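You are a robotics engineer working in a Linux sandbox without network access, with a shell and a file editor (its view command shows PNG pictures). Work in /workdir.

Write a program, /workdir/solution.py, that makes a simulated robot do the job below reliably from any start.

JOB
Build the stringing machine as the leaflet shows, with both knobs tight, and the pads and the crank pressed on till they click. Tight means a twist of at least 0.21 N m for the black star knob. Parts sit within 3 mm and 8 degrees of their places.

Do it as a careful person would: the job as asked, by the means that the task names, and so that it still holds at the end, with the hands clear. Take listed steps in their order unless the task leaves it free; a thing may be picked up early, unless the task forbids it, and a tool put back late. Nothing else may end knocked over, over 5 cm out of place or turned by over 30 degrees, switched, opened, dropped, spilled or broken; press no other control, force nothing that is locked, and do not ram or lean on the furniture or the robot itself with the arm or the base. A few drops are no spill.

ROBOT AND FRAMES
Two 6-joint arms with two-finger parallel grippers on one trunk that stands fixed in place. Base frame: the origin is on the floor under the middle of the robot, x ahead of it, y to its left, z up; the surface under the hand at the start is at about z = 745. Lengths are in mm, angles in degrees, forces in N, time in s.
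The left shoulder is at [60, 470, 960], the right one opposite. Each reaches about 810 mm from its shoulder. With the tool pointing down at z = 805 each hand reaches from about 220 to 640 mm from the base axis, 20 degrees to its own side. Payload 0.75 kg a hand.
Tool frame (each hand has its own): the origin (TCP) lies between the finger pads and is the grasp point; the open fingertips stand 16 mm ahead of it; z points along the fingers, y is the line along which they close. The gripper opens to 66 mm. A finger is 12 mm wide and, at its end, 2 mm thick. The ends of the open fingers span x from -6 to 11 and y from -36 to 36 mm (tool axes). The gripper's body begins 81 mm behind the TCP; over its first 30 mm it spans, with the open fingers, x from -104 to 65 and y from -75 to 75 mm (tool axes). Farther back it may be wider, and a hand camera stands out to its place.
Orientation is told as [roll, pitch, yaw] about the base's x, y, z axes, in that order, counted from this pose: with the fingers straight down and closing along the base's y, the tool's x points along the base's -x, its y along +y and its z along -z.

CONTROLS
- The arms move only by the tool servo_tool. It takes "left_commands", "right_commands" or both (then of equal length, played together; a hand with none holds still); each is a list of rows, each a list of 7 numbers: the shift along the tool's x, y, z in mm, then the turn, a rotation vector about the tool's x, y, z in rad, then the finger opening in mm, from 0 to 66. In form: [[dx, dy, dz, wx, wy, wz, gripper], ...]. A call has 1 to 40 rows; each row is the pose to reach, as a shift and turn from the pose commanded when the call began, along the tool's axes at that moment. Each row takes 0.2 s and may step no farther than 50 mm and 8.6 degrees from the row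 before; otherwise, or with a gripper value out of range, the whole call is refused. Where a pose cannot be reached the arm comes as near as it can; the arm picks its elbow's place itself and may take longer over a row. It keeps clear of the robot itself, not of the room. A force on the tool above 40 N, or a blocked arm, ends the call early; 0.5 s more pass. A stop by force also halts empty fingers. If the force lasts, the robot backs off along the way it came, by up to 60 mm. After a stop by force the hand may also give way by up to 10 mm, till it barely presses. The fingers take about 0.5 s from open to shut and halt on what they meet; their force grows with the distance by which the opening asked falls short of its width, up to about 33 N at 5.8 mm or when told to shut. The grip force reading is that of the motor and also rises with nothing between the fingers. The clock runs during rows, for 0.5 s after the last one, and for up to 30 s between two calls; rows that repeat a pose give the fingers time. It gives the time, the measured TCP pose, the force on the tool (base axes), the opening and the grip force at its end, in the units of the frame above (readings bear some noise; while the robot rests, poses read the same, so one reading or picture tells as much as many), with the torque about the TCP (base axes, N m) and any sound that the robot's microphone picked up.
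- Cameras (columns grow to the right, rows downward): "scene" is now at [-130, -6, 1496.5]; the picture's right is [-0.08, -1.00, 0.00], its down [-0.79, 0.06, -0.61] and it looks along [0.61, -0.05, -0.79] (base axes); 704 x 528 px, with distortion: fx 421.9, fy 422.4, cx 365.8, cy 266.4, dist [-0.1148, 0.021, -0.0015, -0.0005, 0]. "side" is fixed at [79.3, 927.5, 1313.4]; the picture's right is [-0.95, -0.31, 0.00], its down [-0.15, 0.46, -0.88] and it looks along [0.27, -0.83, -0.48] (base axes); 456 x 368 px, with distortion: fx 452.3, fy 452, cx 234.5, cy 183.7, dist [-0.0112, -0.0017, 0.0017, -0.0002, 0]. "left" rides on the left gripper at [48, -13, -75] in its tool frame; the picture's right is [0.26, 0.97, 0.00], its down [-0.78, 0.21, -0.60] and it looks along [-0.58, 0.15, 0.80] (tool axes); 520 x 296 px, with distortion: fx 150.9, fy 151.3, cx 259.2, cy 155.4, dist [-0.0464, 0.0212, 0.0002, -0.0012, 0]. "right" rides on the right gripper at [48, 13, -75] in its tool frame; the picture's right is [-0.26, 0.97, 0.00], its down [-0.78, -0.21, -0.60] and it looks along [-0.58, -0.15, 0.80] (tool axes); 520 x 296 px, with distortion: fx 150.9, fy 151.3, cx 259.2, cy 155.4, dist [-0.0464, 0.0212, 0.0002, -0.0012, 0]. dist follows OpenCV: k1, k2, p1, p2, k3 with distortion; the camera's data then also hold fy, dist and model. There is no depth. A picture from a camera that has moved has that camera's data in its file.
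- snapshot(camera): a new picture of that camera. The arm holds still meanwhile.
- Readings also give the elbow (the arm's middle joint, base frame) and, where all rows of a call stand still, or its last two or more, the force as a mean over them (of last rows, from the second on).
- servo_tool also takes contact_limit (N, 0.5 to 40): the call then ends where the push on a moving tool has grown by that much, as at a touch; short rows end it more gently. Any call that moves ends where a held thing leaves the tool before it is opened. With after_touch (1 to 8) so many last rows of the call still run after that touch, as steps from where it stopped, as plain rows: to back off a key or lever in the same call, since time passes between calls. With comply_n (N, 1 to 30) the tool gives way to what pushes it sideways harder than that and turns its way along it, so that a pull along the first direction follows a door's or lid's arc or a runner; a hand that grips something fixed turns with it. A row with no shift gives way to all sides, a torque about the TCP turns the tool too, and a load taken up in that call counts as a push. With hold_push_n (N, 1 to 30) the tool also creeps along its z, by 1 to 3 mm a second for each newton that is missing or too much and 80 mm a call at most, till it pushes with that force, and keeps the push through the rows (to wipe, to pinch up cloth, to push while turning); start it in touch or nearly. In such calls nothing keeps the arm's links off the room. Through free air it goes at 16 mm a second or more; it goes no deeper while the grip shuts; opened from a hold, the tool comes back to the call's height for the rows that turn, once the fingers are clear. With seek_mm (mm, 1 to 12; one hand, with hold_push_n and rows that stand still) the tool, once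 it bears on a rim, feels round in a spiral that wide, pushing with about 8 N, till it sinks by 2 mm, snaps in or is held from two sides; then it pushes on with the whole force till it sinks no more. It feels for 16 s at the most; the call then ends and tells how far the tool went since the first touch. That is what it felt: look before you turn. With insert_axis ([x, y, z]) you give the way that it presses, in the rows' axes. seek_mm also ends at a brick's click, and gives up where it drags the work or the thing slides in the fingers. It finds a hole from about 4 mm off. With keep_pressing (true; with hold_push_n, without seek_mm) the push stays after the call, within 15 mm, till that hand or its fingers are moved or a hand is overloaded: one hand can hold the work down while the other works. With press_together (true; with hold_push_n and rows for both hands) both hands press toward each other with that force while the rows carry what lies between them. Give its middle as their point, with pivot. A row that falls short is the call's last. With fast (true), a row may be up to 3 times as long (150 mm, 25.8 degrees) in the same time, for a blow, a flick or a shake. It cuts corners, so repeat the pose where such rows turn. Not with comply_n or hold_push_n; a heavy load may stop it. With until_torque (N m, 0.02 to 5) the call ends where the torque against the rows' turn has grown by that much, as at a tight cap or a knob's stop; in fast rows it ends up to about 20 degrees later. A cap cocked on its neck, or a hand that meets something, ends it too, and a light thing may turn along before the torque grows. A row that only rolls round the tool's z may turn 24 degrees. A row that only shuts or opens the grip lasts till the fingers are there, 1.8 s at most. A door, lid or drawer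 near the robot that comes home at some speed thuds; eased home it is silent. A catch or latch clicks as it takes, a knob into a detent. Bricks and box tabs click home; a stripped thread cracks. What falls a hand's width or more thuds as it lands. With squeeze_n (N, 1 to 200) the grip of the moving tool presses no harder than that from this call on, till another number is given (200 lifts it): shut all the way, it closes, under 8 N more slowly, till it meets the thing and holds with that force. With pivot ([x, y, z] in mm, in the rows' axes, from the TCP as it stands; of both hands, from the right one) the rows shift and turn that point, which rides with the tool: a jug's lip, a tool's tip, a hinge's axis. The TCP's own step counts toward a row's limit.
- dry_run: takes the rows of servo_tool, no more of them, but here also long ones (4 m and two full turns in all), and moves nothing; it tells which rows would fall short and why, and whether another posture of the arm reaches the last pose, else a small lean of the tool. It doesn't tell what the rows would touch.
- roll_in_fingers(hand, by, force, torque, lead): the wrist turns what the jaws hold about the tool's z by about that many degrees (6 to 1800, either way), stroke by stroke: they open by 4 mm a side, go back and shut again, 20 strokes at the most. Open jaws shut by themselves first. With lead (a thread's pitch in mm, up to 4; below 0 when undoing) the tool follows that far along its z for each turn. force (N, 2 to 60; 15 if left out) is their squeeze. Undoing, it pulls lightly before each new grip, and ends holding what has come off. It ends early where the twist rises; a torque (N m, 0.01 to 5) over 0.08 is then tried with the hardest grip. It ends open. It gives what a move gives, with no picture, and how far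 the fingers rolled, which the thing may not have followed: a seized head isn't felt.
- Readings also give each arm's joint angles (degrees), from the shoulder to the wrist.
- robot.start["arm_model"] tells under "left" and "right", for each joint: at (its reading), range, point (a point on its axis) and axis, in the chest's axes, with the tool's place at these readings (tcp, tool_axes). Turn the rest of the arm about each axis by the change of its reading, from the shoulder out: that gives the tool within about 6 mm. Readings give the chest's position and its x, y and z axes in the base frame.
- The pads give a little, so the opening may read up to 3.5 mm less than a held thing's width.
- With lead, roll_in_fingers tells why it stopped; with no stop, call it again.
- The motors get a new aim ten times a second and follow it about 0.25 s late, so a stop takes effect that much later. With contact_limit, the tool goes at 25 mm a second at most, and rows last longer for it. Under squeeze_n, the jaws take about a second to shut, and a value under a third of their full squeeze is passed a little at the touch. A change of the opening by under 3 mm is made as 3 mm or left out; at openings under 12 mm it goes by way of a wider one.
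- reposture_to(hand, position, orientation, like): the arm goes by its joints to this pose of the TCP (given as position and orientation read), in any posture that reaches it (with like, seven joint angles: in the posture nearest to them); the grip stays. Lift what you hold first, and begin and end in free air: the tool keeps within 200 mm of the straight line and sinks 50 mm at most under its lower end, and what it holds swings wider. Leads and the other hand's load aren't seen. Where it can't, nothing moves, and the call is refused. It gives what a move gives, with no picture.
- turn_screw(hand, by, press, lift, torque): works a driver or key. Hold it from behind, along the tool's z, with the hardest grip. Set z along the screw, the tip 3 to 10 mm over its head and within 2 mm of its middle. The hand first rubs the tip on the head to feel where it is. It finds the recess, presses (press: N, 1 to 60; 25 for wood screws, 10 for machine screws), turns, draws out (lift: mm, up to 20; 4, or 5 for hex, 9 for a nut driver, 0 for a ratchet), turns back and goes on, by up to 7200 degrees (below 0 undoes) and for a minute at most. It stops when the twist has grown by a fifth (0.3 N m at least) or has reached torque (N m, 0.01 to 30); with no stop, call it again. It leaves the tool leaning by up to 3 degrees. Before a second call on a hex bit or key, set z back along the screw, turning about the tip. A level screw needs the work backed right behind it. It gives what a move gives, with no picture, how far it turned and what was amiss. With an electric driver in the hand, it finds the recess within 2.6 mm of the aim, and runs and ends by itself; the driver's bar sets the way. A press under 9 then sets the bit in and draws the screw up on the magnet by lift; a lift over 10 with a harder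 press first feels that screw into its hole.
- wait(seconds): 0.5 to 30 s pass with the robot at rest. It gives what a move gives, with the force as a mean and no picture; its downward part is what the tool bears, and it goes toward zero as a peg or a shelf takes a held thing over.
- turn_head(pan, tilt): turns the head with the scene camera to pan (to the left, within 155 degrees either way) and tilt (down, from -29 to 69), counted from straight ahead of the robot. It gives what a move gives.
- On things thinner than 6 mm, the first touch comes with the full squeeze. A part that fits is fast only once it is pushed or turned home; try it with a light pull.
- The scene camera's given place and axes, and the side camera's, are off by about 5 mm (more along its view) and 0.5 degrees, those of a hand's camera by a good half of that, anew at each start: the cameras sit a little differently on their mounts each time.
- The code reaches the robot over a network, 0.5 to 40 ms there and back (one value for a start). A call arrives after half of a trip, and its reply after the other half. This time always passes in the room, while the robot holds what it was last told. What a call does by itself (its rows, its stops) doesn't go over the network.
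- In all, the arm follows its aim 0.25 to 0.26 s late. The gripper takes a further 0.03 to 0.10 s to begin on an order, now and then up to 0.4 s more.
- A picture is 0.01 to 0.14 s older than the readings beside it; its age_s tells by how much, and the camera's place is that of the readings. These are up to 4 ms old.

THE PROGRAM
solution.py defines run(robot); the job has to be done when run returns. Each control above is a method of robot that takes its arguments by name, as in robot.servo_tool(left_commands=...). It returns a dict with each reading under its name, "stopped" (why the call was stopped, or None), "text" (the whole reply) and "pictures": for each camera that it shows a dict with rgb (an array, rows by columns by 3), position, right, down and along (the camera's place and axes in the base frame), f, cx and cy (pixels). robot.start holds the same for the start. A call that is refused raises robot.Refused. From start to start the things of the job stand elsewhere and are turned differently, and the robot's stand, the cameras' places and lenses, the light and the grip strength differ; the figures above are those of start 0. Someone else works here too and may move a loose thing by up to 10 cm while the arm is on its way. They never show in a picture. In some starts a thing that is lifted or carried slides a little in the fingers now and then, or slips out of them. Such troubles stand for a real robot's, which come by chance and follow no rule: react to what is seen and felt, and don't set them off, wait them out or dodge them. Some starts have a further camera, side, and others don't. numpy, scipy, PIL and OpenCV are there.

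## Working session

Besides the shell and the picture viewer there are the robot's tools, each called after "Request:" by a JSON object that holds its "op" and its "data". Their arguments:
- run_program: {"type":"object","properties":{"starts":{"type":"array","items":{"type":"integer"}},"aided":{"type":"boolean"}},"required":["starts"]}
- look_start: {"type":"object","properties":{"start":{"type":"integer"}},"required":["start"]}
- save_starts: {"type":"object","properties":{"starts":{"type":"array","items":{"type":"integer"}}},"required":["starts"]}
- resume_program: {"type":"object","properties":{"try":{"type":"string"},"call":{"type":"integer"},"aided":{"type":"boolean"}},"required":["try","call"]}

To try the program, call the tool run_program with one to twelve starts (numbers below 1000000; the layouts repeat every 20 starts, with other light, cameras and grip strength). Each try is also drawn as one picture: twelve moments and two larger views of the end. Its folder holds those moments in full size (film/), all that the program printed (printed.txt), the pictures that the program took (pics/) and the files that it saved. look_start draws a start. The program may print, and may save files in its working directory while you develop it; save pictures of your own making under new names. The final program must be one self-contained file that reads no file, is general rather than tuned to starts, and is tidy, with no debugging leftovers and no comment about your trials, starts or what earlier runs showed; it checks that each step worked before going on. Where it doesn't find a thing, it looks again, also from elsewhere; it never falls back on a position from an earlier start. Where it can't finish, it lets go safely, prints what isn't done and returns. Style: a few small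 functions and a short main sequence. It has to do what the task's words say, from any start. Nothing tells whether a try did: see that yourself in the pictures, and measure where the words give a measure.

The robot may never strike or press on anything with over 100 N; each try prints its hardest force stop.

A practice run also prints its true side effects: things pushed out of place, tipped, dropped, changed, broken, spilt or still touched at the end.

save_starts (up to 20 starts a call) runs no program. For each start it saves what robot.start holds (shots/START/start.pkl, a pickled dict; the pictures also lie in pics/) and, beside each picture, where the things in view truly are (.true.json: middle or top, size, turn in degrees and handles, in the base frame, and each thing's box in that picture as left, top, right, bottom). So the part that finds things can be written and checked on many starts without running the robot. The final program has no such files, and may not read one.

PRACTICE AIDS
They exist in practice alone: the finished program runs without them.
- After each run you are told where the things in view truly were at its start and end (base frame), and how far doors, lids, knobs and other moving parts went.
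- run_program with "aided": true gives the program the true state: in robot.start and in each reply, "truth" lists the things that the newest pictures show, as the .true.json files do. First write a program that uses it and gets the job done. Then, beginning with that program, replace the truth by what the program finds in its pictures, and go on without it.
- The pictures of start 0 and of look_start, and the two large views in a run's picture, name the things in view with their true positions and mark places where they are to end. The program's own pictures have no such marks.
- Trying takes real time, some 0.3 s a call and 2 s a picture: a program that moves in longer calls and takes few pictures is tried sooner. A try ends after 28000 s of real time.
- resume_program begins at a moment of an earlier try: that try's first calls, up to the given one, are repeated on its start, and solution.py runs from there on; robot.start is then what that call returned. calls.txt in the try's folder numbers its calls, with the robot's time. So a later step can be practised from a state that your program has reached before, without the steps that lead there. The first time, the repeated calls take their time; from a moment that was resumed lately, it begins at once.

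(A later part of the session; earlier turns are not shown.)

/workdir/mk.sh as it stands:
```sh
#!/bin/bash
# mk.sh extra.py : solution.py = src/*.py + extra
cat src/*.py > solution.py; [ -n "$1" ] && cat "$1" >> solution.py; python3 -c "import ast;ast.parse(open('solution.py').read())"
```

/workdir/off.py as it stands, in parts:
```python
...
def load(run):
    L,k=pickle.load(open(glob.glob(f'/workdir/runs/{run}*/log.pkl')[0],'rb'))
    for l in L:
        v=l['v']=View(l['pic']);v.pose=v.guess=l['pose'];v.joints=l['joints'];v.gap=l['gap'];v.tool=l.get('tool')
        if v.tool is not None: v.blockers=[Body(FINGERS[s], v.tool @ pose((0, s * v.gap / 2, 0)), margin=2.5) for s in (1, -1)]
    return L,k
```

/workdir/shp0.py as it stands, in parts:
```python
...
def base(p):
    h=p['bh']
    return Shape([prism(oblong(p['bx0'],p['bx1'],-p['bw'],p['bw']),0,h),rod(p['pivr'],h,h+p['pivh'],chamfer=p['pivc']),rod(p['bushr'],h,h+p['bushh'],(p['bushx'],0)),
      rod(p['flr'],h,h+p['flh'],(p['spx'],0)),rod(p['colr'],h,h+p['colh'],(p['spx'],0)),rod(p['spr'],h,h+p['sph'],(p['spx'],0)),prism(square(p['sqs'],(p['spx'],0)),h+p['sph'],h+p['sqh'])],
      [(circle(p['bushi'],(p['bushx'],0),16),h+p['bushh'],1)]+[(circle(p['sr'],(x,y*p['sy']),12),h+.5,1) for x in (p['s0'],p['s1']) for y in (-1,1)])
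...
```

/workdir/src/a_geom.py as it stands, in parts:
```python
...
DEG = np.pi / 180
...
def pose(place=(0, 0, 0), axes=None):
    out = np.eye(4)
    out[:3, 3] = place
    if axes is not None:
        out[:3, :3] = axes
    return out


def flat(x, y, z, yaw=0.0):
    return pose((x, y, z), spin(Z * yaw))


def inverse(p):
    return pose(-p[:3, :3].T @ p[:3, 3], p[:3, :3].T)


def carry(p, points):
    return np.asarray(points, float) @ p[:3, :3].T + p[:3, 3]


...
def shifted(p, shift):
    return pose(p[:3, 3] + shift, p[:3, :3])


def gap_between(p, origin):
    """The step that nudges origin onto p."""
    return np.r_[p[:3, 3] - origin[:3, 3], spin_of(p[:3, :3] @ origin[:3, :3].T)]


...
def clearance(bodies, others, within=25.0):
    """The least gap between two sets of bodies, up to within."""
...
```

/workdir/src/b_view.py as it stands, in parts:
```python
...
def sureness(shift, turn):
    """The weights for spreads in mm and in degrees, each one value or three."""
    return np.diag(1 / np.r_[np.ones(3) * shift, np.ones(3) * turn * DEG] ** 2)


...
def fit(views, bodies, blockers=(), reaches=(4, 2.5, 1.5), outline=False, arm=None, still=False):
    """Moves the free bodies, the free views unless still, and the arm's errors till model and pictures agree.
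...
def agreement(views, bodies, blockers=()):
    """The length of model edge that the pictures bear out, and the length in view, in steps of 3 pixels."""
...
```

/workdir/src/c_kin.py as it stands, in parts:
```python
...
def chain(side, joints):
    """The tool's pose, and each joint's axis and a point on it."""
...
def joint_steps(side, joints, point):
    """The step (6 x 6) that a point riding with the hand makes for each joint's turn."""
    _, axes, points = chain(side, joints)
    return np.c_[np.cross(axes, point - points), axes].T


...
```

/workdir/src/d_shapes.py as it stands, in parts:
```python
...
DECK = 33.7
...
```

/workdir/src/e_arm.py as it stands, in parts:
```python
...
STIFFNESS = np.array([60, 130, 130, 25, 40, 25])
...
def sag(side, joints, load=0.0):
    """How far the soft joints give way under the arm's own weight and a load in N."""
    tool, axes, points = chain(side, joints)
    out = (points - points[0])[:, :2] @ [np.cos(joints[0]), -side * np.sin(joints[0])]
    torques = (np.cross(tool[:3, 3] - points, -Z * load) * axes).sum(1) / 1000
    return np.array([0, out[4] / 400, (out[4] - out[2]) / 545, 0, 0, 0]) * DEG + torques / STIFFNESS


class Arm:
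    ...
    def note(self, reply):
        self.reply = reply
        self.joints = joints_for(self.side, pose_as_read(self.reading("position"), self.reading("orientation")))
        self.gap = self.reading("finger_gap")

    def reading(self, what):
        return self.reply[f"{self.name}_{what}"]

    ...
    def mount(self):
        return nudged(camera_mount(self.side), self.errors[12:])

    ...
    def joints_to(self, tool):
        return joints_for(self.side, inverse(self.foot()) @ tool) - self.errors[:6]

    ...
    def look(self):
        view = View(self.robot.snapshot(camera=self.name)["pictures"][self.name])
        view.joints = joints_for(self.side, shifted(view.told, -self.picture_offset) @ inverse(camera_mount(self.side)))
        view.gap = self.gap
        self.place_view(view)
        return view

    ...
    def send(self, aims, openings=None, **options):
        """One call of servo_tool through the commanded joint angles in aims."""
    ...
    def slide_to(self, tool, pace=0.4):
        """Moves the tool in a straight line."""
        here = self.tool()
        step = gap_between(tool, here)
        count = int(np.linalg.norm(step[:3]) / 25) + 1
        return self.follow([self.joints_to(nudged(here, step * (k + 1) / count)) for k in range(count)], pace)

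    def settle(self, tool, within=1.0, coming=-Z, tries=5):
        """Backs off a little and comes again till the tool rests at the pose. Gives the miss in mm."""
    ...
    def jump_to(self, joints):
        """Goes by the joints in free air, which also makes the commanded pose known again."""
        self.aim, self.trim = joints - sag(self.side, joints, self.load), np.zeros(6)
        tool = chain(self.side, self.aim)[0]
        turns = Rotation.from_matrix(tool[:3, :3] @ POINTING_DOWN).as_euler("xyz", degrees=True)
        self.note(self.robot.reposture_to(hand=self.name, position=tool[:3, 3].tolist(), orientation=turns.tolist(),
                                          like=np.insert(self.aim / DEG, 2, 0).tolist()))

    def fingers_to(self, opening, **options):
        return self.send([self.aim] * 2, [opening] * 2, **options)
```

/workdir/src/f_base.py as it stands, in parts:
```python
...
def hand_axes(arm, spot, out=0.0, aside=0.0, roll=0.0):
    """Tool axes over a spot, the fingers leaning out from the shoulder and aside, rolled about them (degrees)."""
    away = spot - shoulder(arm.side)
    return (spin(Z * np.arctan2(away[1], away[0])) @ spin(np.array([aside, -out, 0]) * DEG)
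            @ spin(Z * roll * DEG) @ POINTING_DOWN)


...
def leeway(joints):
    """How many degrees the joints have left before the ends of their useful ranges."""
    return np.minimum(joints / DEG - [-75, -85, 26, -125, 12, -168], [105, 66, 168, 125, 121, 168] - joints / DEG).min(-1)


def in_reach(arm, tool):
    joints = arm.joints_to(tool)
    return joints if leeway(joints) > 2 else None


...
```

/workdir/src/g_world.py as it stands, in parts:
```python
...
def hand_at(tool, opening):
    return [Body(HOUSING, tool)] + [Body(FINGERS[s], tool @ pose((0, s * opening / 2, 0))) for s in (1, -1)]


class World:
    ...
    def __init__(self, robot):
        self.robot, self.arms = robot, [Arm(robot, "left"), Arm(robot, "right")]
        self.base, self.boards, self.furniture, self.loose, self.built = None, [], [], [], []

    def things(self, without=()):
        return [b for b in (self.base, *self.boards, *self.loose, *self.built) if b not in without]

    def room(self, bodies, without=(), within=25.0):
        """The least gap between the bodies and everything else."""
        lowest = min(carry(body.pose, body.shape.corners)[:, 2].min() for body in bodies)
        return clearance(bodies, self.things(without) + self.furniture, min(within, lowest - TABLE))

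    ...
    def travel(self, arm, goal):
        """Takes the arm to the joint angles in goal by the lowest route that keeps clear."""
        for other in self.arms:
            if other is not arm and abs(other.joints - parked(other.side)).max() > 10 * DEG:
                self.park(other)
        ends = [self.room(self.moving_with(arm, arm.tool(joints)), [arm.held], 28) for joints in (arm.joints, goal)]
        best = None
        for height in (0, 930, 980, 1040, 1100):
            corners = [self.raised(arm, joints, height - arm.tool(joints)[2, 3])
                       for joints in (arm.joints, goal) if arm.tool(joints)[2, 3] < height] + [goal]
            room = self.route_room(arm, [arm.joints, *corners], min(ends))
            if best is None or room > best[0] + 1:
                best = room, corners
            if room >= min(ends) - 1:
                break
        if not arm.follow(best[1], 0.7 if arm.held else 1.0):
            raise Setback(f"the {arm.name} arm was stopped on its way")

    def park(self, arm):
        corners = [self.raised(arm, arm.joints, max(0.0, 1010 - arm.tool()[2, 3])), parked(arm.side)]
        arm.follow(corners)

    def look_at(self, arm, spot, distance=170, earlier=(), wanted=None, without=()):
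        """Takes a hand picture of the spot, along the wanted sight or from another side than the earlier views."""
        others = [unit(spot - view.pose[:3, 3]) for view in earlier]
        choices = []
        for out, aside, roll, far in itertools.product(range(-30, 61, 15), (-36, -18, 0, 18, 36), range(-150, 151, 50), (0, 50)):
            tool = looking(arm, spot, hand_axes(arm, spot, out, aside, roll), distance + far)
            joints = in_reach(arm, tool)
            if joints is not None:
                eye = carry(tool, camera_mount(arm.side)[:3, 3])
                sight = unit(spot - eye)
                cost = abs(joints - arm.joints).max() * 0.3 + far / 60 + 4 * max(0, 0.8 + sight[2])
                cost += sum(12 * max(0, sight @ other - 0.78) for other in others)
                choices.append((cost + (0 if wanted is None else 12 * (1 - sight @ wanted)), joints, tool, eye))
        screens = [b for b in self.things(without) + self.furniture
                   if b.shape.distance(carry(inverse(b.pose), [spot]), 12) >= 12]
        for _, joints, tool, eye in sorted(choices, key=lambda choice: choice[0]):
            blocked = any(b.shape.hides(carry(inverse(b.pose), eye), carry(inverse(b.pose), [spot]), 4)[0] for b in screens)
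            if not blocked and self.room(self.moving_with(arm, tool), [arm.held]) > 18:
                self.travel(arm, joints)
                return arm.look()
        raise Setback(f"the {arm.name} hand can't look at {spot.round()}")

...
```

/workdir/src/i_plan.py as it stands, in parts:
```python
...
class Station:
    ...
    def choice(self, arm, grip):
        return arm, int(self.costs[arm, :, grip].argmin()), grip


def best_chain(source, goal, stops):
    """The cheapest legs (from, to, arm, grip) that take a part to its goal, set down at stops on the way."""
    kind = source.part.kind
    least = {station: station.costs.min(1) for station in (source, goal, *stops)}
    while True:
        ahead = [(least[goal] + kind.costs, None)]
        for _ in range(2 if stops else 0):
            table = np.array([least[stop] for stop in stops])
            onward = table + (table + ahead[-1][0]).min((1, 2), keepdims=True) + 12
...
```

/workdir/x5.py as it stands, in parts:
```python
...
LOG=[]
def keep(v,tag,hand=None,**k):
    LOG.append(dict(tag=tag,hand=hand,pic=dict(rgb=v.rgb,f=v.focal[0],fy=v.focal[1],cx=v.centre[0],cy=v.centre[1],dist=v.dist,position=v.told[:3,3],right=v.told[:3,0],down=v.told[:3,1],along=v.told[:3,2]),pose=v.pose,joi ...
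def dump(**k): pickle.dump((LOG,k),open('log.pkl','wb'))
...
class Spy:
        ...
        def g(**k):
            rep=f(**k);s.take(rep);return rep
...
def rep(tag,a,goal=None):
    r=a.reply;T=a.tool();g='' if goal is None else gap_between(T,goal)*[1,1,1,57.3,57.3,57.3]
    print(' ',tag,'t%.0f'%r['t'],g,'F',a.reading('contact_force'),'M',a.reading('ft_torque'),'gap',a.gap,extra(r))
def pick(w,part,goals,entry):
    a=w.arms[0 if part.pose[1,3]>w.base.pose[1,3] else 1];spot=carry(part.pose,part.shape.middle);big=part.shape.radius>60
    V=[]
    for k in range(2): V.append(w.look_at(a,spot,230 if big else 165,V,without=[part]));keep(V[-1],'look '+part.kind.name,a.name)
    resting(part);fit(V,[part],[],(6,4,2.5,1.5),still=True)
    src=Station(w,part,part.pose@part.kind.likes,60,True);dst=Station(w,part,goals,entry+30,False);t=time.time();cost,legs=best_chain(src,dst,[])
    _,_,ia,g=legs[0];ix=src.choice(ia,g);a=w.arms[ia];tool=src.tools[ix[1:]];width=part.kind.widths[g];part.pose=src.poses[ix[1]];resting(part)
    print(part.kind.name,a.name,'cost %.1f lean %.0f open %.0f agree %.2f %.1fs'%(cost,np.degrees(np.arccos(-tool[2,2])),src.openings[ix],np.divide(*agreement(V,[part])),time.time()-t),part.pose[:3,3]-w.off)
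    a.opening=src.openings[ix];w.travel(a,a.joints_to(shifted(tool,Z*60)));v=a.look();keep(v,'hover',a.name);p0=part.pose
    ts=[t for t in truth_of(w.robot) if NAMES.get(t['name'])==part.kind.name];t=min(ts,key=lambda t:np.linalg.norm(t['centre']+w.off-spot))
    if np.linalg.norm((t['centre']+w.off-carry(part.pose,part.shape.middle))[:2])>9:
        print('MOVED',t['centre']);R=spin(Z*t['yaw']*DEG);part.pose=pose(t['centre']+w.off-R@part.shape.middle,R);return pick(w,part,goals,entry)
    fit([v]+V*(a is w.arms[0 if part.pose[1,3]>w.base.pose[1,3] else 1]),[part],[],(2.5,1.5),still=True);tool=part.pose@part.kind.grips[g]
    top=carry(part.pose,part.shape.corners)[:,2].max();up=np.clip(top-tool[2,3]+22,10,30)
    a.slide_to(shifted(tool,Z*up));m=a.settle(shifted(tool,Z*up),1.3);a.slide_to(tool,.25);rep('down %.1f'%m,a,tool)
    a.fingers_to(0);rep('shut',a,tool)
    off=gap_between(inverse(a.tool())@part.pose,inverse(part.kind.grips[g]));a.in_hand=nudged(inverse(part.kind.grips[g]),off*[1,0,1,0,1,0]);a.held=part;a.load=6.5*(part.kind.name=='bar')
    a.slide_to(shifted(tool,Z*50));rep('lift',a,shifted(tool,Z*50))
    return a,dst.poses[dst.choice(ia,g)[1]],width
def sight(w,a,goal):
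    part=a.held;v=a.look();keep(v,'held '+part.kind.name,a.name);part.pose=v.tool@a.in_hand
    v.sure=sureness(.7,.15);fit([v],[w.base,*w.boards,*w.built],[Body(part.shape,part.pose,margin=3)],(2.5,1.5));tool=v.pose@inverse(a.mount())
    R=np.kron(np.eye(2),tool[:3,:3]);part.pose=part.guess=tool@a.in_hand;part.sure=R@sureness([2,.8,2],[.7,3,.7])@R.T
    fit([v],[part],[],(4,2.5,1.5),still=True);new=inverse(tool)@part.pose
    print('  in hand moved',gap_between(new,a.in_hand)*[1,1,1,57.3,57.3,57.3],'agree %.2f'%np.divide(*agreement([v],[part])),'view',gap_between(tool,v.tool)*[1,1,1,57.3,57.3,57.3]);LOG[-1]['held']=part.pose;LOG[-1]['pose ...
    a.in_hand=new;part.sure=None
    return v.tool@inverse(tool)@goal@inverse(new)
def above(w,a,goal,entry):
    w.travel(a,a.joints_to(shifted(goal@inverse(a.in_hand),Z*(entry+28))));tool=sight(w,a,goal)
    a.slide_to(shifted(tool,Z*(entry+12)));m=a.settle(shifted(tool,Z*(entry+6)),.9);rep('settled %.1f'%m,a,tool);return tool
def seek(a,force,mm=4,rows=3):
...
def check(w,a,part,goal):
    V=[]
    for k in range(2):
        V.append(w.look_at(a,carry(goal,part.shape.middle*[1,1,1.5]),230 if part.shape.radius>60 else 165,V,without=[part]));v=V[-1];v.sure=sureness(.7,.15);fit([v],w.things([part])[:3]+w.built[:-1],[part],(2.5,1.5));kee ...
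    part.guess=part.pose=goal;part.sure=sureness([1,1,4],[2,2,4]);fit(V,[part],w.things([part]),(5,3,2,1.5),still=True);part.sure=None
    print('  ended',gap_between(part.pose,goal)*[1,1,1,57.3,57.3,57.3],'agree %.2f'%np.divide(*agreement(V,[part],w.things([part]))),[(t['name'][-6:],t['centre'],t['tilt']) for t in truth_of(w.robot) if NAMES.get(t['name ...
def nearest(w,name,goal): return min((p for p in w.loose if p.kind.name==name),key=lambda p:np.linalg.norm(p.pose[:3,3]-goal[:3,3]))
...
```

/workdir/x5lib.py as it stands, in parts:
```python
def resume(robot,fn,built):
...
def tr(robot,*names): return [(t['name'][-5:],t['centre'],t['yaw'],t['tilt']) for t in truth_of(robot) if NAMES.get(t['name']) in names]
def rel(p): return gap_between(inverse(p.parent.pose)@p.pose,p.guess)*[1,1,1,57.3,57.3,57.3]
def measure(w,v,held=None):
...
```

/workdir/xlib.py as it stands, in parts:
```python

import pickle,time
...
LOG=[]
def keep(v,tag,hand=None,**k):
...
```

View /workdir/v/a.png

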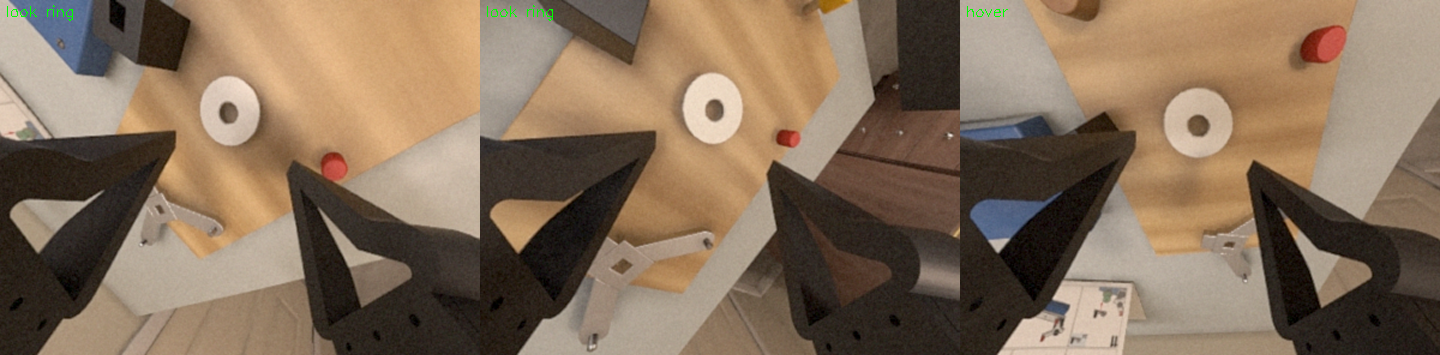

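```bash
cd /workdir && python3 - <<'E'
s=open('/workdir/src/g_world.py').read()
s=s.replace('''        self.base, self.boards, self.furniture, self.loose, self.built = None, [], [], [], []
''','''        self.base, self.boards, self.furniture, self.loose, self.built = None, [], [], [], []
        self.helper, self.other_hand = None, []
''')
s=s.replace("self.things(without) + self.furniture, min(","self.things(without) + self.furniture + self.other_hand, min(")
s=s.replace("            if other is not arm and abs(","            if other not in (arm, self.helper) and abs(")
s=s.replace("screens = [b for b in self.things(without) + self.furniture\n","screens = [b for b in self.things(without) + self.furniture + self.other_hand\n")
open('/workdir/src/g_world.py','w').write(s)
s=open('/workdir/src/e_arm.py').read()
s+='''
    def bear_down(self, force):
        """From a touch, builds up a straight downward push with the spring of the joints."""
        steps = [sag(self.side, self.joints, share * force) - sag(self.side, self.joints) for share in (0.2, 0.45, 0.7, 0.9, 1, 1)]
        return self.send([self.aim + step for step in steps])

    def seek(self, force, width=4):
        return self.send([self.aim] * 3, hold_push_n=force, seek_mm=width, insert_axis=(-self.tool()[2, :3]).tolist())

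    def clicked(self):
        return "click" in self.reply["text"]
'''
open('/workdir/src/e_arm.py','w').write(s)
s=open('/workdir/src/i_plan.py').read()
s=s.replace('''        return arm, int(self.costs[arm, :, grip].argmin()), grip
''','''        return arm, int(self.costs[arm, :, grip].argmin()), grip

    def best(self, arms=(0, 1)):
        """The cheapest arm, pose and grip, or None."""
        self.costs[[k for k in (0, 1) if k not in arms]] = np.inf
        while np.isfinite(self.costs.min()):
            index = tuple(map(int, np.unravel_index(self.costs.argmin(), self.costs.shape)))
            if index in self.openings:
                return index
            self.check(index, self.part.kind.widths[index[2]])
''')
open('/workdir/src/i_plan.py','w').write(s)
E
cat > x6lib.py <<'E'
def poke(world,arm,spot,keep_off=()):
    """tool pose for shut fingertips on the spot"""
    ch=[]
    for out,aside,roll in itertools.product(range(-8,66,8),(-30,-15,0,15,30),range(-150,151,30)):
        axes=hand_axes(arm,spot,out,aside,roll);tips=np.array([[1,2,16],[1,-2,16],[10.5,2,16],[10.5,-2,16]])@axes.T
        low=tips[tips[:,2]<tips[:,2].min()+1].mean(0);tool=pose(spot-low,axes)
        j=in_reach(arm,tool)
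        if j is not None and in_reach(arm,shifted(tool,Z*50)) is not None:
            lean=np.arccos(-axes[2,2])/DEG
            ch.append((max(0,1-leeway(j)/20)**2*8+max(0,55-j[2]/DEG)/8+abs(j[5])/3+(lean/25)**2,tool))
    best=(np.inf,None)
    for cost,tool in sorted(ch,key=lambda c:c[0]):
        if cost>=best[0]: break
        housing,*fingers=hand_at(shifted(tool,Z*8),0)
        wide=world.room([housing],within=25)
        if wide>12 and world.room(fingers,within=6)>4:
            apart=clearance([housing,*fingers],keep_off,60)
            if apart>20:
                cost+=(25-wide)**2/40+(60-apart)**2/200
                if cost<best[0]: best=cost,tool
    print('  poke cost %.1f lean %.0f'%(best[0],np.degrees(np.arccos(-best[1][2,2]))))
    return best[1]
def hold_down(w,worker,tool):
    a=w.arms[worker.side>0];B=w.base.pose;spot=carry(B,[60,0,DECK+45.7] if worker.side>0 else [-24,0,DECK+26])
    t=poke(w,a,spot,[b for up in (0,50,100) for b in hand_at(shifted(tool,Z*up),66)]);a.opening=0
    w.helper=worker;w.travel(a,a.joints_to(shifted(t,Z*50)));a.slide_to(shifted(t,Z*12));a.settle(shifted(t,Z*6),1.5);a.slide_to(shifted(t,-Z*2),.2);rep('touch',a,t)
    a.bear_down(20);rep('hold',a,t);w.helper=a;w.other_hand=hand_at(a.tool(),0);w.ht=t
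def let_up(w):
    a=w.helper;a.note(w.arms[a.side>0].reply);rep('helper',a,w.ht);a.slide_to(shifted(a.tool(),Z*45));w.helper=None;w.other_hand=[];w.park(a)
def sight(w,a,parent,place):
    part=a.held;v=a.look();keep(v,'held '+part.kind.name,a.name);part.pose=v.tool@a.in_hand;v.blockers+=w.other_hand
    measure(w,v,part);tool=v.pose@inverse(a.mount())
    R=np.kron(np.eye(2),tool[:3,:3]);part.pose=part.guess=tool@a.in_hand;part.sure=R@sureness([2,.8,2],[.7,3,.7])@R.T
    fit([v],[part],[],(4,2.5,1.5),still=True);new=inverse(tool)@part.pose
    print('  in hand moved',gap_between(new,a.in_hand)*[1,1,1,57.3,57.3,57.3],'agree %.2f'%np.divide(*agreement([v],[part])),'view',gap_between(tool,v.tool)*[1,1,1,57.3,57.3,57.3],'bar',rel(w.P['bar']));LOG[-1]['held']=part.pose;LOG[-1]['pose']=v.pose;LOG[-1]['built']=[(p.kind.name,p.pose) for p in w.built]
    a.in_hand=new;part.sure=None
    return v.tool@inverse(tool)@parent.pose@place@inverse(new)
def bring(w,name,parent,place,entry,hold=True):
    goal=parent.pose@place;part=nearest(w,name,goal);a,g,width=pick(w,part,goal@part.kind.likes,entry);place=inverse(parent.pose)@g
    tool=g@inverse(a.in_hand)
    if hold: a.slide_to(shifted(a.tool(),Z*60));hold_down(w,a,tool)
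    w.travel(a,a.joints_to(shifted(tool,Z*(entry+28))));tool=sight(w,a,parent,place)
    a.slide_to(shifted(tool,Z*(entry+12)));m=a.settle(shifted(tool,Z*(entry+6)),.9);rep('settled %.1f'%m,a,tool);return part,a,tool,width
def lower(a,tool,entries):
    for e in entries:
        if gap_between(a.tool(),tool)[2]<e-3: continue
        a.slide_to(shifted(tool,Z*(e-7)),.15);rep('probe',a,tool)
        if gap_between(a.tool(),tool)[2]>e-3: a.seek(6);rep('seek',a,tool)
def let_go(w,a,part,parent,place,width,entry,key):
    a.fingers_to(min(66,width+9));a.held=None;a.load=0;rep('open',a);a.slide_to(shifted(a.tool(),Z*(entry+35)));a.opening=66;a.jump_to(a.joints)
    w.loose.remove(part);w.built.append(part);w.P[key]=part;part.parent=parent;part.guess=place;part.pose=parent.pose@place
    if w.helper: let_up(w)
    part.sure=sureness([1,1,4],[2,2,4]);V=[]
    for k in range(2): V.append(w.look_at(a,carry(part.pose,part.shape.middle),165,V,without=[part]));keep(V[-1],'after '+part.kind.name,a.name);V[-1].sure=sureness(.7,.15)
    fit(V,[w.base,*w.boards,*w.built],[],(5,3,2,1.5));part.sure=sureness([.5,.5,.3],[.5,.5,3])
    print('  ended',rel(part),'bar',rel(w.P['bar']),'agree %.2f'%np.divide(*agreement(V,[part],w.things([part]))),tr(w.robot,part.kind.name,'pin'))
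E
cat > x6run.py <<'E'
def run(robot):
    robot,w=resume(robot,'/workdir/runs/011_start0/s0.pkl',());B=w.base.pose;bar=w.P['bar']
    try:
        for x in (150,-150):
            place=flat(x,0,59,np.pi*(x>0));part,a,tool,width=bring(w,'fork',bar,place,23);lower(a,tool,(23,8));let_go(w,a,part,bar,place,width,23,'fork%d'%x)
        for a in w.arms: w.park(a)
    finally: dump(base=B)
E
cat xlib.py x4lib.py x5lib.py x6lib.py x6run.py > x5.py; ./mk.sh x5.py
```

```text
(no output)
```

Request:
{"op": "resume_program", "data": {"try": "runs/011_start0", "call": 240, "aided": true}}

```text
start 0: the program ran to its end; ended at 743 s after 99 calls; force stops 2, the hardest at 41 N; side effects: none; picture: runs/013_start0/film.png
truly, at the start (base frame, mm): white bearing ring middle [398.0, 371.0, 760.0], turned -71.0 degrees; turntable bar middle [269.0, -31.0, 786.0], turned 95.0 degrees; yellow lock pin middle [268.0, 383.0, 775.0], turned 95.0 degrees; black tower middle [405.0, 284.0, 776.0], turned 18.0 degrees; support fork middle [558.0, 400.0, 765.0], turned 74.0 degrees; black tower middle [396.0, -413.0, 776.0], turned 90.0 degrees; support fork middle [564.0, -386.0, 765.0], turned -140.0 degrees; toothed wheel middle [276.0, -266.0, 759.0], turned 161.0 degrees; green string drum middle [386.0, -274.0, 771.0], turned 90.0 degrees; black star knob middle [230.0, 297.0, 759.0], turned 100.0 degrees; red side pad middle [303.0, 334.0, 764.0], turned 141.0 degrees; red side pad middle [357.0, 455.0, 764.0], turned 106.0 degrees; black star knob middle [391.0, -345.0, 765.0], turned 90.0 degrees; red side pad middle [383.0, -464.0, 755.0], turned -12.0 degrees; red side pad middle [264.0, -373.0, 764.0], turned -9.0 degrees; winding crank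 middle [324.0, -379.0, 774.0], turned -90.0 degrees
truly, at the end (base frame, mm): white bearing ring middle [436.0, 74.0, 785.0], turned -107.0 degrees; turntable bar middle [436.0, 75.0, 832.0], turned 91.0 degrees; yellow lock pin middle [436.0, 14.0, 804.0], turned -134.0 degrees; black tower middle [434.0, 224.0, 827.0], turned 90.0 degrees; support fork middle [434.0, 215.0, 861.0], turned -89.0 degrees; black tower middle [437.0, -75.0, 827.0], turned 180.0 degrees; support fork middle [437.0, -66.0, 861.0], turned 91.0 degrees; toothed wheel middle [276.0, -266.0, 759.0], turned 162.0 degrees; green string drum middle [386.0, -274.0, 771.0], turned 90.0 degrees; black star knob middle [230.0, 297.0, 759.0], turned 100.0 degrees; red side pad middle [303.0, 334.0, 764.0], turned 141.0 degrees; red side pad middle [357.0, 455.0, 764.0], turned 106.0 degrees; black star knob middle [391.0, -345.0, 765.0], turned 90.0 degrees; red side pad middle [383.0, -464.0, 755.0], turned -12.0 degrees; red side pad middle [264.0, -373.0, 764.0], turned -9.0 degrees; winding crank middle [324.0, -379.0, 774.0], turned -90.0 degrees
 open t600  F [-2.8, -3.9, 2.0] M [-0.11, 0.04, 0.07] gap 65.3 ['stops so far: 1, the hardest at 41 N']
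  helper t603 [-0.28 -2.09  2.2  -0.57 -0.1  -0.16] F [-0.2, -0.4, 1.3] M [-0.04, 0.02, 0.12] gap 0.0 ['stops so far: 1, the hardest at 41 N']
  ended [-0.2  -0.19  0.48 -0.42  0.97  0.47] bar [-0.52 -0.2   0.23  0.62 -0.07  1.19] agree 0.59 [('k pin', [436.0, 15.0, 804.0], -132.0, 0), (' fork', [558.0, 400.0, 765.0], 74.0, 0), (' fork', [438.0, -66.0, 861.0], 92.0, 0)]
fork left cost 0.9 lean 0 open 66 agree 0.67 0.0s [560.7  392.4  754.54]
  down 0.5 t657 [-0.08 -1.    1.55 -0.26 -0.1   0.16] F [1.7, 0.0, 4.1] M [0.0, 0.12, -0.07] gap 65.9 ['stops so far: 1, the hardest at 41 N']
  shut t658 [-0.58 -1.19  0.65 -0.26 -0.1   0.17] F [3.4, 0.3, 4.6] M [0.22, 0.21, 0.0] gap 55.4 ['stops so far: 1, the hardest at 41 N']
  lift t660 [-4.15 -0.79 -5.97 -0.14  0.79  0.15] F [-0.9, 1.0, -7.7] M [-0.13, -0.09, -0.02] gap 55.4 ['stops so far: 1, the hardest at 41 N']
  poke cost 1.5 lean 24
  touch t682 [ 0.09 -0.52  0.09 -0.08 -0.01 -0.26] F [0.4, -1.0, 4.6] M [-0.05, 0.13, -0.02] gap 0.0 ['stops so far: 1, the hardest at 41 N']
  hold t684 [ 1.31  0.44  1.55  0.35 -0.12 -0.36] F [3.4, 3.8, 1.1] M [0.09, -0.03, -0.02] gap 0.0 ['stops so far: 2, the hardest at 41 N', 'stopped in row 6 (right hand): the force on the tool passed its limit at 40 N (the readings are from after the stop); the commanded pose is now the measured one']
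  in hand moved [ 0.47  0.44 -0.9  -0.04 -0.23  0.1 ] agree 0.60 view [-0.2  -0.32 -0.59 -0.14  0.06 -0.03] bar [ 0.06 -0.88  0.13 -0.42 -0.14  0.94]
  settled 1.7 t704 [-1.53 -0.27 27.88 -0.07  0.12 -0.1 ] F [2.5, -0.2, 2.6] M [0.19, 0.06, -0.13] gap 55.4 ['stops so far: 2, the hardest at 41 N']
  probe t706 [-1.44 -1.44 14.23  0.08  0.4   0.09] F [0.9, 0.1, 2.5] M [0.19, 0.07, 0.0] gap 55.4 ['stops so far: 2, the hardest at 41 N']
  probe t708 [-0.08 -0.54  1.2  -0.08  0.06  0.02] F [3.6, -1.8, 6.9] M [-0.06, 0.11, 0.14] gap 55.4 ['stops so far: 2, the hardest at 41 N']
  open t709  F [-0.6, 0.0, 1.5] M [-0.03, -0.12, 0.09] gap 65.3 ['stops so far: 2, the hardest at 41 N']
  helper t712 [ 0.82 -0.65  0.93  0.2   0.01 -0.36] F [0.2, 1.3, 0.2] M [0.04, -0.06, 0.0] gap 0.0 ['stops so far: 2, the hardest at 41 N']
  ended [ 0.58 -0.44  1.25  0.13 -0.04  0.18] bar [ 0.26 -0.74  0.2  -0.12 -0.19  0.57] agree 0.62 [('k pin', [436.0, 14.0, 804.0], -134.0, 0), (' fork', [434.0, 215.0, 861.0], -89.0, 0), (' fork', [437.0, -66.0, 861.0], 91.0, 0)]
```

```bash
cd /workdir; cat runs/013*/printed.txt | cut -c1-260 | head -20
```

```text
fork right cost 1.2 lean 0 open 66 agree 0.67 0.0s [ 577.57 -380.98  754.23]
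  down 0.6 t550 [-0.73  0.69  0.71 -0.03 -0.21  0.08] F [3.7, -0.8, 3.1] M [-0.07, 0.07, 0.16] gap 65.9 
  shut t551 [-0.83  0.7   0.49 -0.08 -0.13  0.08] F [-3.4, -2.4, 4.1] M [0.09, -0.04, 0.08] gap 55.4 
  lift t553 [-3.04  0.95 -6.91 -0.05  0.88 -0.01] F [0.6, 0.1, -7.7] M [0.02, -0.15, 0.04] gap 55.4 
  poke cost 0.9 lean 17
  touch t573 [-0.83 -1.51  2.06 -0.28  0.03  0.07] F [1.3, -0.8, 7.4] M [0.13, 0.17, 0.01] gap 0.0 
  hold t574 [ 0.05 -2.76  2.61 -0.71 -0.23 -0.01] F [-0.3, -0.2, 0.3] M [-0.1, -0.05, 0.17] gap 0.0 ['stops so far: 1, the hardest at 41 N', 'stopped in row 6 (left hand): the force on the tool passed its limit at 41 N (the readings are from after the stop); t
  in hand moved [ 0.2   0.5  -0.47 -0.64  1.06  0.26] agree 0.65 view [ 0.56 -0.07 -0.1  -0.    0.07 -0.08] bar [-0.05 -0.3   0.05  0.66 -0.28  1.25]
  settled 2.3 t596 [-0.52 -0.77 25.54 -0.02 -0.07  0.1 ] F [5.0, 4.9, 0.5] M [-0.2, 0.04, 0.14] gap 55.4 ['stops so far: 1, the hardest at 41 N']
  probe t597 [ 0.22  0.24 15.58  0.17 -0.27  0.07] F [2.8, 0.5, 2.4] M [-0.14, 0.02, 0.07] gap 55.4 ['stops so far: 1, the hardest at 41 N']
  probe t599 [ 0.47  0.46  2.59  0.27 -0.27  0.04] F [2.5, 1.0, 3.0] M [-0.11, 0.06, 0.1] gap 55.4 ['stops so far: 1, the hardest at 41 N']
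  open t600  F [-2.8, -3.9, 2.0] M [-0.11, 0.04, 0.07] gap 65.3 ['stops so far: 1, the hardest at 41 N']
  helper t603 [-0.28 -2.09  2.2  -0.57 -0.1  -0.16] F [-0.2, -0.4, 1.3] M [-0.04, 0.02, 0.12] gap 0.0 ['stops so far: 1, the hardest at 41 N']
  ended [-0.2  -0.19  0.48 -0.42  0.97  0.47] bar [-0.52 -0.2   0.23  0.62 -0.07  1.19] agree 0.59 [('k pin', [436.0, 15.0, 804.0], -132.0, 0), (' fork', [558.0, 400.0, 765.0], 74.0, 0), (' fork', [438.0, -66.0, 861.0], 92.0, 0)]
fork left cost 0.9 lean 0 open 66 agree 0.67 0.0s [560.7  392.4  754.54]
  down 0.5 t657 [-0.08 -1.    1.55 -0.26 -0.1   0.16] F [1.7, 0.0, 4.1] M [0.0, 0.12, -0.07] gap 65.9 ['stops so far: 1, the hardest at 41 N']
  shut t658 [-0.58 -1.19  0.65 -0.26 -0.1   0.17] F [3.4, 0.3, 4.6] M [0.22, 0.21, 0.0] gap 55.4 ['stops so far: 1, the hardest at 41 N']
  lift t660 [-4.15 -0.79 -5.97 -0.14  0.79  0.15] F [-0.9, 1.0, -7.7] M [-0.13, -0.09, -0.02] gap 55.4 ['stops so far: 1, the hardest at 41 N']
  poke cost 1.5 lean 24
  touch t682 [ 0.09 -0.52  0.09 -0.08 -0.01 -0.26] F [0.4, -1.0, 4.6] M [-0.05, 0.13, -0.02] gap 0.0 ['stops so far: 1, the hardest at 41 N']
```

```bash
cd /workdir && cat > x7run.py <<'E'
def run(robot):
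    robot,w=resume(robot,'/workdir/runs/011_start0/s0.pkl',());B=w.base.pose;D=[]
    for a,at in ((w.arms[0],(-100,-45)),(w.arms[1],(200,-40)),(w.arms[1],(20,-45))):
        t=poke(w,a,carry(B,[*at,DECK]));a.opening=0
        w.travel(a,a.joints_to(shifted(t,Z*50)));a.slide_to(shifted(t,Z*8));a.slide_to(shifted(t,-Z*2),.2);base=a.aim;j=a.joints
        for f in ((0,0,0),(0,0,4),(0,0,8),(3,0,8),(0,3,8),(-3,0,8),(0,-3,8),(0,0,11),(0,0,4)):
            J=joint_steps(a.side,j,chain(a.side,j)[0][:3,3])[:3]
            a.send([base-J.T@np.array(f)/1000/STIFFNESS]*3);J=joint_steps(a.side,a.joints,chain(a.side,a.joints)[0][:3,3])
            tau=J[:3].T@np.array(a.reading('mean force'))/1000+J[3:].T@np.array(a.reading('ft_torque'))
            D.append((a.aim-a.joints+sag(a.side,a.joints),tau));print(f,a.reading('mean force'),D[-1][0]/DEG,tau)
        a.slide_to(shifted(t,Z*50))
    pickle.dump(D,open('d.pkl','wb'))
E
cat xlib.py x4lib.py x5lib.py x6lib.py x7run.py > x5.py; ./mk.sh x5.py
```

```text
(no output)
```

Request:
{"op": "resume_program", "data": {"try": "runs/011_start0", "call": 240}}

```text
start 0: the program ran to its end; ended at 624 s after 49 calls; force stops 0; side effects: none; picture: runs/014_start0/film.png
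truly, at the start (base frame, mm): white bearing ring middle [398.0, 371.0, 760.0], turned -71.0 degrees; turntable bar middle [269.0, -31.0, 786.0], turned 95.0 degrees; yellow lock pin middle [268.0, 383.0, 775.0], turned 95.0 degrees; black tower middle [405.0, 284.0, 776.0], turned 18.0 degrees; support fork middle [558.0, 400.0, 765.0], turned 74.0 degrees; black tower middle [396.0, -413.0, 776.0], turned 90.0 degrees; support fork middle [564.0, -386.0, 765.0], turned -140.0 degrees; toothed wheel middle [276.0, -266.0, 759.0], turned 161.0 degrees; green string drum middle [386.0, -274.0, 771.0], turned 90.0 degrees; black star knob middle [230.0, 297.0, 759.0], turned 100.0 degrees; red side pad middle [303.0, 334.0, 764.0], turned 141.0 degrees; red side pad middle [357.0, 455.0, 764.0], turned 106.0 degrees; black star knob middle [391.0, -345.0, 765.0], turned 90.0 degrees; red side pad middle [383.0, -464.0, 755.0], turned -12.0 degrees; red side pad middle [264.0, -373.0, 764.0], turned -9.0 degrees; winding crank middle [324.0, -379.0, 774.0], turned -90.0 degrees
truly, at the end (base frame, mm): white bearing ring middle [436.0, 75.0, 785.0], turned -107.0 degrees; turntable bar middle [435.0, 75.0, 832.0], turned 91.0 degrees; yellow lock pin middle [436.0, 15.0, 804.0], turned -132.0 degrees; black tower middle [432.0, 225.0, 827.0], turned 91.0 degrees; support fork middle [558.0, 400.0, 765.0], turned 74.0 degrees; black tower middle [439.0, -75.0, 827.0], turned -180.0 degrees; support fork middle [564.0, -386.0, 765.0], turned -140.0 degrees; toothed wheel middle [276.0, -266.0, 759.0], turned 161.0 degrees; green string drum middle [386.0, -274.0, 771.0], turned 90.0 degrees; black star knob middle [230.0, 297.0, 759.0], turned 100.0 degrees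; red side pad middle [303.0, 334.0, 764.0], turned 141.0 degrees; red side pad middle [357.0, 455.0, 764.0], turned 106.0 degrees; black star knob middle [391.0, -345.0, 765.0], turned 90.0 degrees; red side pad middle [383.0, -464.0, 755.0], turned -12.0 degrees; red side pad middle [264.0, -373.0, 764.0], turned -9.0 degrees; winding crank middle [324.0, -379.0, 774.0], turned -90.0 degrees
.57  1.04 -0.88  0.12] [-1.19 -9.29 -2.95 -1.19  1.7   0.04]
(-3, 0, 8) [-4.01, -1.53, 22.63] [-1.2   2.57  0.65 -0.13 -0.6  -0.21] [ 1.64 -9.56 -4.35 -0.26  0.78 -0.01]
(0, -3, 8) [-0.74, -4.86, 22.04] [-1.28  2.89  1.34  0.37  0.55 -0.2 ] [  1.77 -10.64  -6.57  -0.48  -0.67   0.15]
(0, 0, 11) [-2.76, 2.11, 27.11] [-0.29  3.35  1.21  1.11 -0.23 -0.37] [  0.13 -11.81  -5.22  -1.04   0.84   0.08]
(0, 0, 4) [-3.23, 2.82, 17.14] [-0.32  1.93  0.58  0.39 -0.15 -0.29] [-0.11 -7.12 -2.5  -0.34  0.95  0.19]
  poke cost 0.9 lean 15
(0, 0, 0) [1.85, 1.57, 4.48] [ 0.21  0.86  0.32  0.01  0.11 -0.01] [-0.05 -2.43 -1.78 -0.35 -0.25 -0.09]
(0, 0, 4) [-2.81, -4.61, 12.29] [ 0.19  1.63  0.89  0.5  -0.19 -0.01] [-0.61 -5.18 -1.19 -0.59  1.25  0.03]
(0, 0, 8) [0.36, -0.36, 19.93] [ 0.2   2.51  1.28  0.95 -0.26  0.08] [-0.34 -9.51 -4.65 -1.09  0.63  0.05]
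(3, 0, 8) [5.18, -0.27, 20.83] [1.26 2.69 1.51 1.87 0.19 0.1 ] [ -1.68 -10.61  -6.11  -2.05  -0.08  -0.19]
(0, 3, 8) [3.12, 6.7, 20.44] [-0.78  2.69  1.65  0.39  0.47  0.09] [  1.2  -11.    -7.37  -0.79  -0.96  -0.02]
(-3, 0, 8) [-4.95, -1.97, 20.72] [-0.8   2.35  1.03 -0.08 -0.68  0.18] [ 0.88 -9.29 -3.4  -0.16  1.28  0.14]
(0, -3, 8) [-0.76, -4.91, 22.03] [ 1.23  2.34  0.92  1.4  -0.97  0.18] [-1.41 -9.84 -3.69 -1.51  1.53 -0.03]
(0, 0, 11) [4.32, 4.51, 25.89] [ 0.25  3.27  1.41  1.22 -0.12  0.2 ] [  0.06 -13.47  -8.35  -1.61  -0.56  -0.03]
(0, 0, 4) [0.52, 0.23, 13.27] [0.26 1.77 0.66 0.37 0.12 0.26] [-0.1  -6.56 -3.43 -0.71  0.14  0.01]
  poke cost 1.7 lean 24
(0, 0, 0) [2.68, 2.48, 4.53] [ 0.27  0.88  0.08 -0.08  0.15  0.3 ] [-0.56 -3.23 -2.5  -0.16 -0.82 -0.03]
(0, 0, 4) [1.48, 1.1, 12.14] [0.26 2.   0.64 0.09 0.66 0.2 ] [-0.37 -7.66 -4.6  -0.26 -1.06 -0.08]
(0, 0, 8) [-0.7, -2.21, 17.79] [0.3  3.05 1.4  0.03 0.86 0.32] [ -0.33 -10.69  -5.54  -0.26  -0.93  -0.07]
(3, 0, 8) [2.96, -2.94, 17.25] [1.82 3.21 1.55 0.82 1.24 0.16] [ -2.35 -10.99  -6.17  -0.9   -1.54  -0.24]
(0, 3, 8) [1.64, 6.73, 18.3] [-0.65  3.23  1.79 -0.48  1.46  0.14] [  1.29 -12.43  -8.38   0.29  -2.56   0.08]
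(-3, 0, 8) [-6.31, -4.62, 18.69] [-1.28  2.87  1.33 -0.55  0.33  0.1 ] [  1.74 -10.54  -4.44   0.34  -0.21   0.04]
(0, -3, 8) [2.09, -1.64, 19.54] [ 1.18  2.86  1.04  0.77  0.18 -0.29] [ -1.69 -11.92  -6.56  -0.52  -1.23   0.01]
(0, 0, 11) [-2.05, -4.37, 23.3] [ 0.23  3.84  1.96  0.37  1.01 -0.32] [ -0.54 -13.66  -6.65  -0.16  -0.83   0.13]
(0, 0, 4) [2.3, 3.34, 13.45] [ 0.25  1.95  0.78  0.13  0.44 -0.01] [-0.18 -8.88 -5.79 -0.12 -1.61  0.04]
```

```bash
cd /workdir; python3 -c "
import pickle,glob,numpy as np
D=np.array(pickle.load(open(glob.glob('runs/014*/d.pkl')[0],'rb')))
for i in range(6):
    p=np.polyfit(D[:,0,i],D[:,1,i],1);print(i,p,np.std(D[:,1,i]-np.polyval(p,D[:,0,i])),np.std(D[:,1,i]))
"
```

```text
0 [-7.51098056e+01 -1.18000964e-02] 0.23506457510810155 1.040012300059261
1 [-219.90240681    0.22041408] 0.7116171576486144 2.9280151660872646
2 [-187.96918059   -1.42386039] 1.178020079107575 1.9675378547358648
3 [-53.75897375  -0.17871661] 0.1589054709738471 0.5875116820897555
4 [-9.23285204e+01  8.30097057e-02] 0.46594100121553744 1.0521367882312387
5 [-1.14870447e+01  5.03323047e-03] 0.08606819278994526 0.0945539043099532
```

```bash
cd /workdir && tail -2 runs/013*/calls.txt; sed -i 's/^STIFFNESS = .*/STIFFNESS = np.array([75, 220, 210, 55, 92, 55])/' src/e_arm.py; sed -i "s/a.load=6.5\*/a.load=10*/" x4lib.py
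cat > x7run.py <<'E'
def run(robot):
    robot,w=resume(robot,'/workdir/runs/011_start0/s0.pkl',('forks',));B=w.base.pose;bar=w.P['bar']
    try:
        place=flat(150,0,68.2);part,a,tool,width=bring(w,'knob',bar,place,14)
        a.slide_to(shifted(tool,Z*4),.15);rep('probe',a,tool);a.look();print(robot.last.keys(),tr(robot,'knob'))
        if gap_between(a.tool(),tool)[2]>12: a.seek(6);rep('seek',a,tool)
        a.look();print(tr(robot,'knob'));pickle.dump((tool,a.in_hand,a.aim,w.helper.aim,w.ht),open('k.pkl','wb'))
        r=robot.roll_in_fingers(hand=a.name,by=720,force=15,torque=0.3,lead=1.25);a.note(r);print(r['text']);rep('rolled',a,tool);a.look();print(tr(robot,'knob'))
    finally: dump(base=B)
E
cat xlib.py x4lib.py x5lib.py x6lib.py x7run.py > x5.py; ./mk.sh x5.py
```

```text
338 742.2 s servo_tool
339 743.4 s servo_tool
```

Request:
{"op": "resume_program", "data": {"try": "runs/013_start0", "call": 339, "aided": true}}

```text
start 0: the program crashed; ended at 828 s after 43 calls; force stops 2, the hardest at 41 N; side effects: sm table is still touched; sm knob1 is still touched; picture: runs/015_start0/film.png
truly, at the start (base frame, mm): white bearing ring middle [398.0, 371.0, 760.0], turned -71.0 degrees; turntable bar middle [269.0, -31.0, 786.0], turned 95.0 degrees; yellow lock pin middle [268.0, 383.0, 775.0], turned 95.0 degrees; black tower middle [405.0, 284.0, 776.0], turned 18.0 degrees; support fork middle [558.0, 400.0, 765.0], turned 74.0 degrees; black tower middle [396.0, -413.0, 776.0], turned 90.0 degrees; support fork middle [564.0, -386.0, 765.0], turned -140.0 degrees; toothed wheel middle [276.0, -266.0, 759.0], turned 161.0 degrees; green string drum middle [386.0, -274.0, 771.0], turned 90.0 degrees; black star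 knob middle [230.0, 297.0, 759.0], turned 100.0 degrees; red side pad middle [303.0, 334.0, 764.0], turned 141.0 degrees; red side pad middle [357.0, 455.0, 764.0], turned 106.0 degrees; black star knob middle [391.0, -345.0, 765.0], turned 90.0 degrees; red side pad middle [383.0, -464.0, 755.0], turned -12.0 degrees; red side pad middle [264.0, -373.0, 764.0], turned -9.0 degrees; winding crank middle [324.0, -379.0, 774.0], turned -90.0 degrees
truly, at the end (base frame, mm): white bearing ring middle [436.0, 74.0, 785.0], turned -108.0 degrees; turntable bar middle [436.0, 74.0, 832.0], turned 91.0 degrees; yellow lock pin middle [436.0, 14.0, 804.0], turned -134.0 degrees; black tower middle [434.0, 224.0, 828.0], turned 90.0 degrees; support fork middle [434.0, 215.0, 862.0], turned -89.0 degrees; black tower middle [437.0, -76.0, 827.0], turned 179.0 degrees; support fork middle [437.0, -67.0, 860.0], turned 91.0 degrees; toothed wheel middle [276.0, -266.0, 759.0], turned 162.0 degrees; green string drum middle [386.0, -274.0, 771.0], turned 90.0 degrees; black star knob middle [230.0, 297.0, 759.0], turned 100.0 degrees; red side pad middle [303.0, 334.0, 764.0], turned 141.0 degrees; red side pad middle [357.0, 455.0, 764.0], turned 106.0 degrees; black star knob middle [437.0, -72.0, 883.0], turned 91.0 degrees; red side pad middle [383.0, -464.0, 755.0], turned -12.0 degrees; red side pad middle [264.0, -373.0, 764.0], turned -9.0 degrees; winding crank middle [324.0, -379.0, 774.0], turned -90.0 degrees
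knob right cost 0.6 lean 0 open 45 agree 0.01 0.0s [ 389.86 -342.19  754.14]
MOVED [479.0, -382.0, 765.0]
knob right cost 0.6 lean 0 open 45 agree 0.36 0.0s [ 484.17 -382.98  754.21]
  down 0.8 t782 [-0.1   0.54  1.25  0.04 -0.34 -0.01] F [1.6, 0.4, 3.4] M [-0.05, 0.06, 0.1] gap 44.8 ['stops so far: 2, the hardest at 41 N']
  shut t784 [-0.3   0.54  0.95  0.04 -0.34 -0.01] F [-1.7, -1.8, 4.7] M [0.0, -0.06, 0.06] gap 26.6 ['stops so far: 2, the hardest at 41 N']
  lift t786 [-1.75  1.5  -2.77  0.11  0.13 -0.22] F [-0.5, -0.7, -5.8] M [0.08, -0.08, -0.03] gap 26.6 ['stops so far: 2, the hardest at 41 N']
  poke cost 1.0 lean 17
  touch t806 [-0.67 -0.63  2.04 -0.06  0.09  0.11] F [-0.8, 2.0, 6.4] M [0.16, 0.15, 0.0] gap 0.0 ['stops so far: 2, the hardest at 41 N']
  hold t808 [-0.09 -0.79  1.58 -0.43 -0.12 -0.17] F [-2.0, 3.2, 29.3] M [-0.09, 0.02, 0.12] gap 0.0 ['stops so far: 2, the hardest at 41 N']
  in hand moved [ 0.11 -0.4  -0.18 -0.14 -0.14 -0.01] agree 0.30 view [ 0.03  0.17  0.4  -0.04  0.02  0.  ] bar [-0.12  0.15  0.12  0.95 -1.05  0.61]
  settled 1.1 t826 [-0.53  0.81 19.2  -0.1  -0.32 -0.39] F [2.6, 2.9, 3.5] M [-0.11, 0.0, 0.14] gap 26.6 ['stops so far: 2, the hardest at 41 N']
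  probe t828 [ 0.11  0.93  9.95  0.22 -0.51 -0.13] F [6.6, 8.6, 12.0] M [-0.26, 0.11, -0.09] gap 26.6 ['stops so far: 2, the hardest at 41 N']
Traceback (most recent call last):
  File "solution.py", line 1205, in run
    a.slide_to(shifted(tool,Z*4),.15);rep('probe',a,tool);a.look();print(robot.last.keys(),tr(robot,'knob'))
                                                                         ^^^^^^^^^^^^^^^
AttributeError: 'list' object has no attribute 'keys'
```

```bash
cd /workdir; cat runs/015*/printed.txt | cut -c1-260 | head -14
```

```text
knob right cost 0.6 lean 0 open 45 agree 0.01 0.0s [ 389.86 -342.19  754.14]
MOVED [479.0, -382.0, 765.0]
knob right cost 0.6 lean 0 open 45 agree 0.36 0.0s [ 484.17 -382.98  754.21]
  down 0.8 t782 [-0.1   0.54  1.25  0.04 -0.34 -0.01] F [1.6, 0.4, 3.4] M [-0.05, 0.06, 0.1] gap 44.8 ['stops so far: 2, the hardest at 41 N']
  shut t784 [-0.3   0.54  0.95  0.04 -0.34 -0.01] F [-1.7, -1.8, 4.7] M [0.0, -0.06, 0.06] gap 26.6 ['stops so far: 2, the hardest at 41 N']
  lift t786 [-1.75  1.5  -2.77  0.11  0.13 -0.22] F [-0.5, -0.7, -5.8] M [0.08, -0.08, -0.03] gap 26.6 ['stops so far: 2, the hardest at 41 N']
  poke cost 1.0 lean 17
  touch t806 [-0.67 -0.63  2.04 -0.06  0.09  0.11] F [-0.8, 2.0, 6.4] M [0.16, 0.15, 0.0] gap 0.0 ['stops so far: 2, the hardest at 41 N']
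  hold t808 [-0.09 -0.79  1.58 -0.43 -0.12 -0.17] F [-2.0, 3.2, 29.3] M [-0.09, 0.02, 0.12] gap 0.0 ['stops so far: 2, the hardest at 41 N']
  in hand moved [ 0.11 -0.4  -0.18 -0.14 -0.14 -0.01] agree 0.30 view [ 0.03  0.17  0.4  -0.04  0.02  0.  ] bar [-0.12  0.15  0.12  0.95 -1.05  0.61]
  settled 1.1 t826 [-0.53  0.81 19.2  -0.1  -0.32 -0.39] F [2.6, 2.9, 3.5] M [-0.11, 0.0, 0.14] gap 26.6 ['stops so far: 2, the hardest at 41 N']
  probe t828 [ 0.11  0.93  9.95  0.22 -0.51 -0.13] F [6.6, 8.6, 12.0] M [-0.26, 0.11, -0.09] gap 26.6 ['stops so far: 2, the hardest at 41 N']
Traceback (most recent call last):
```

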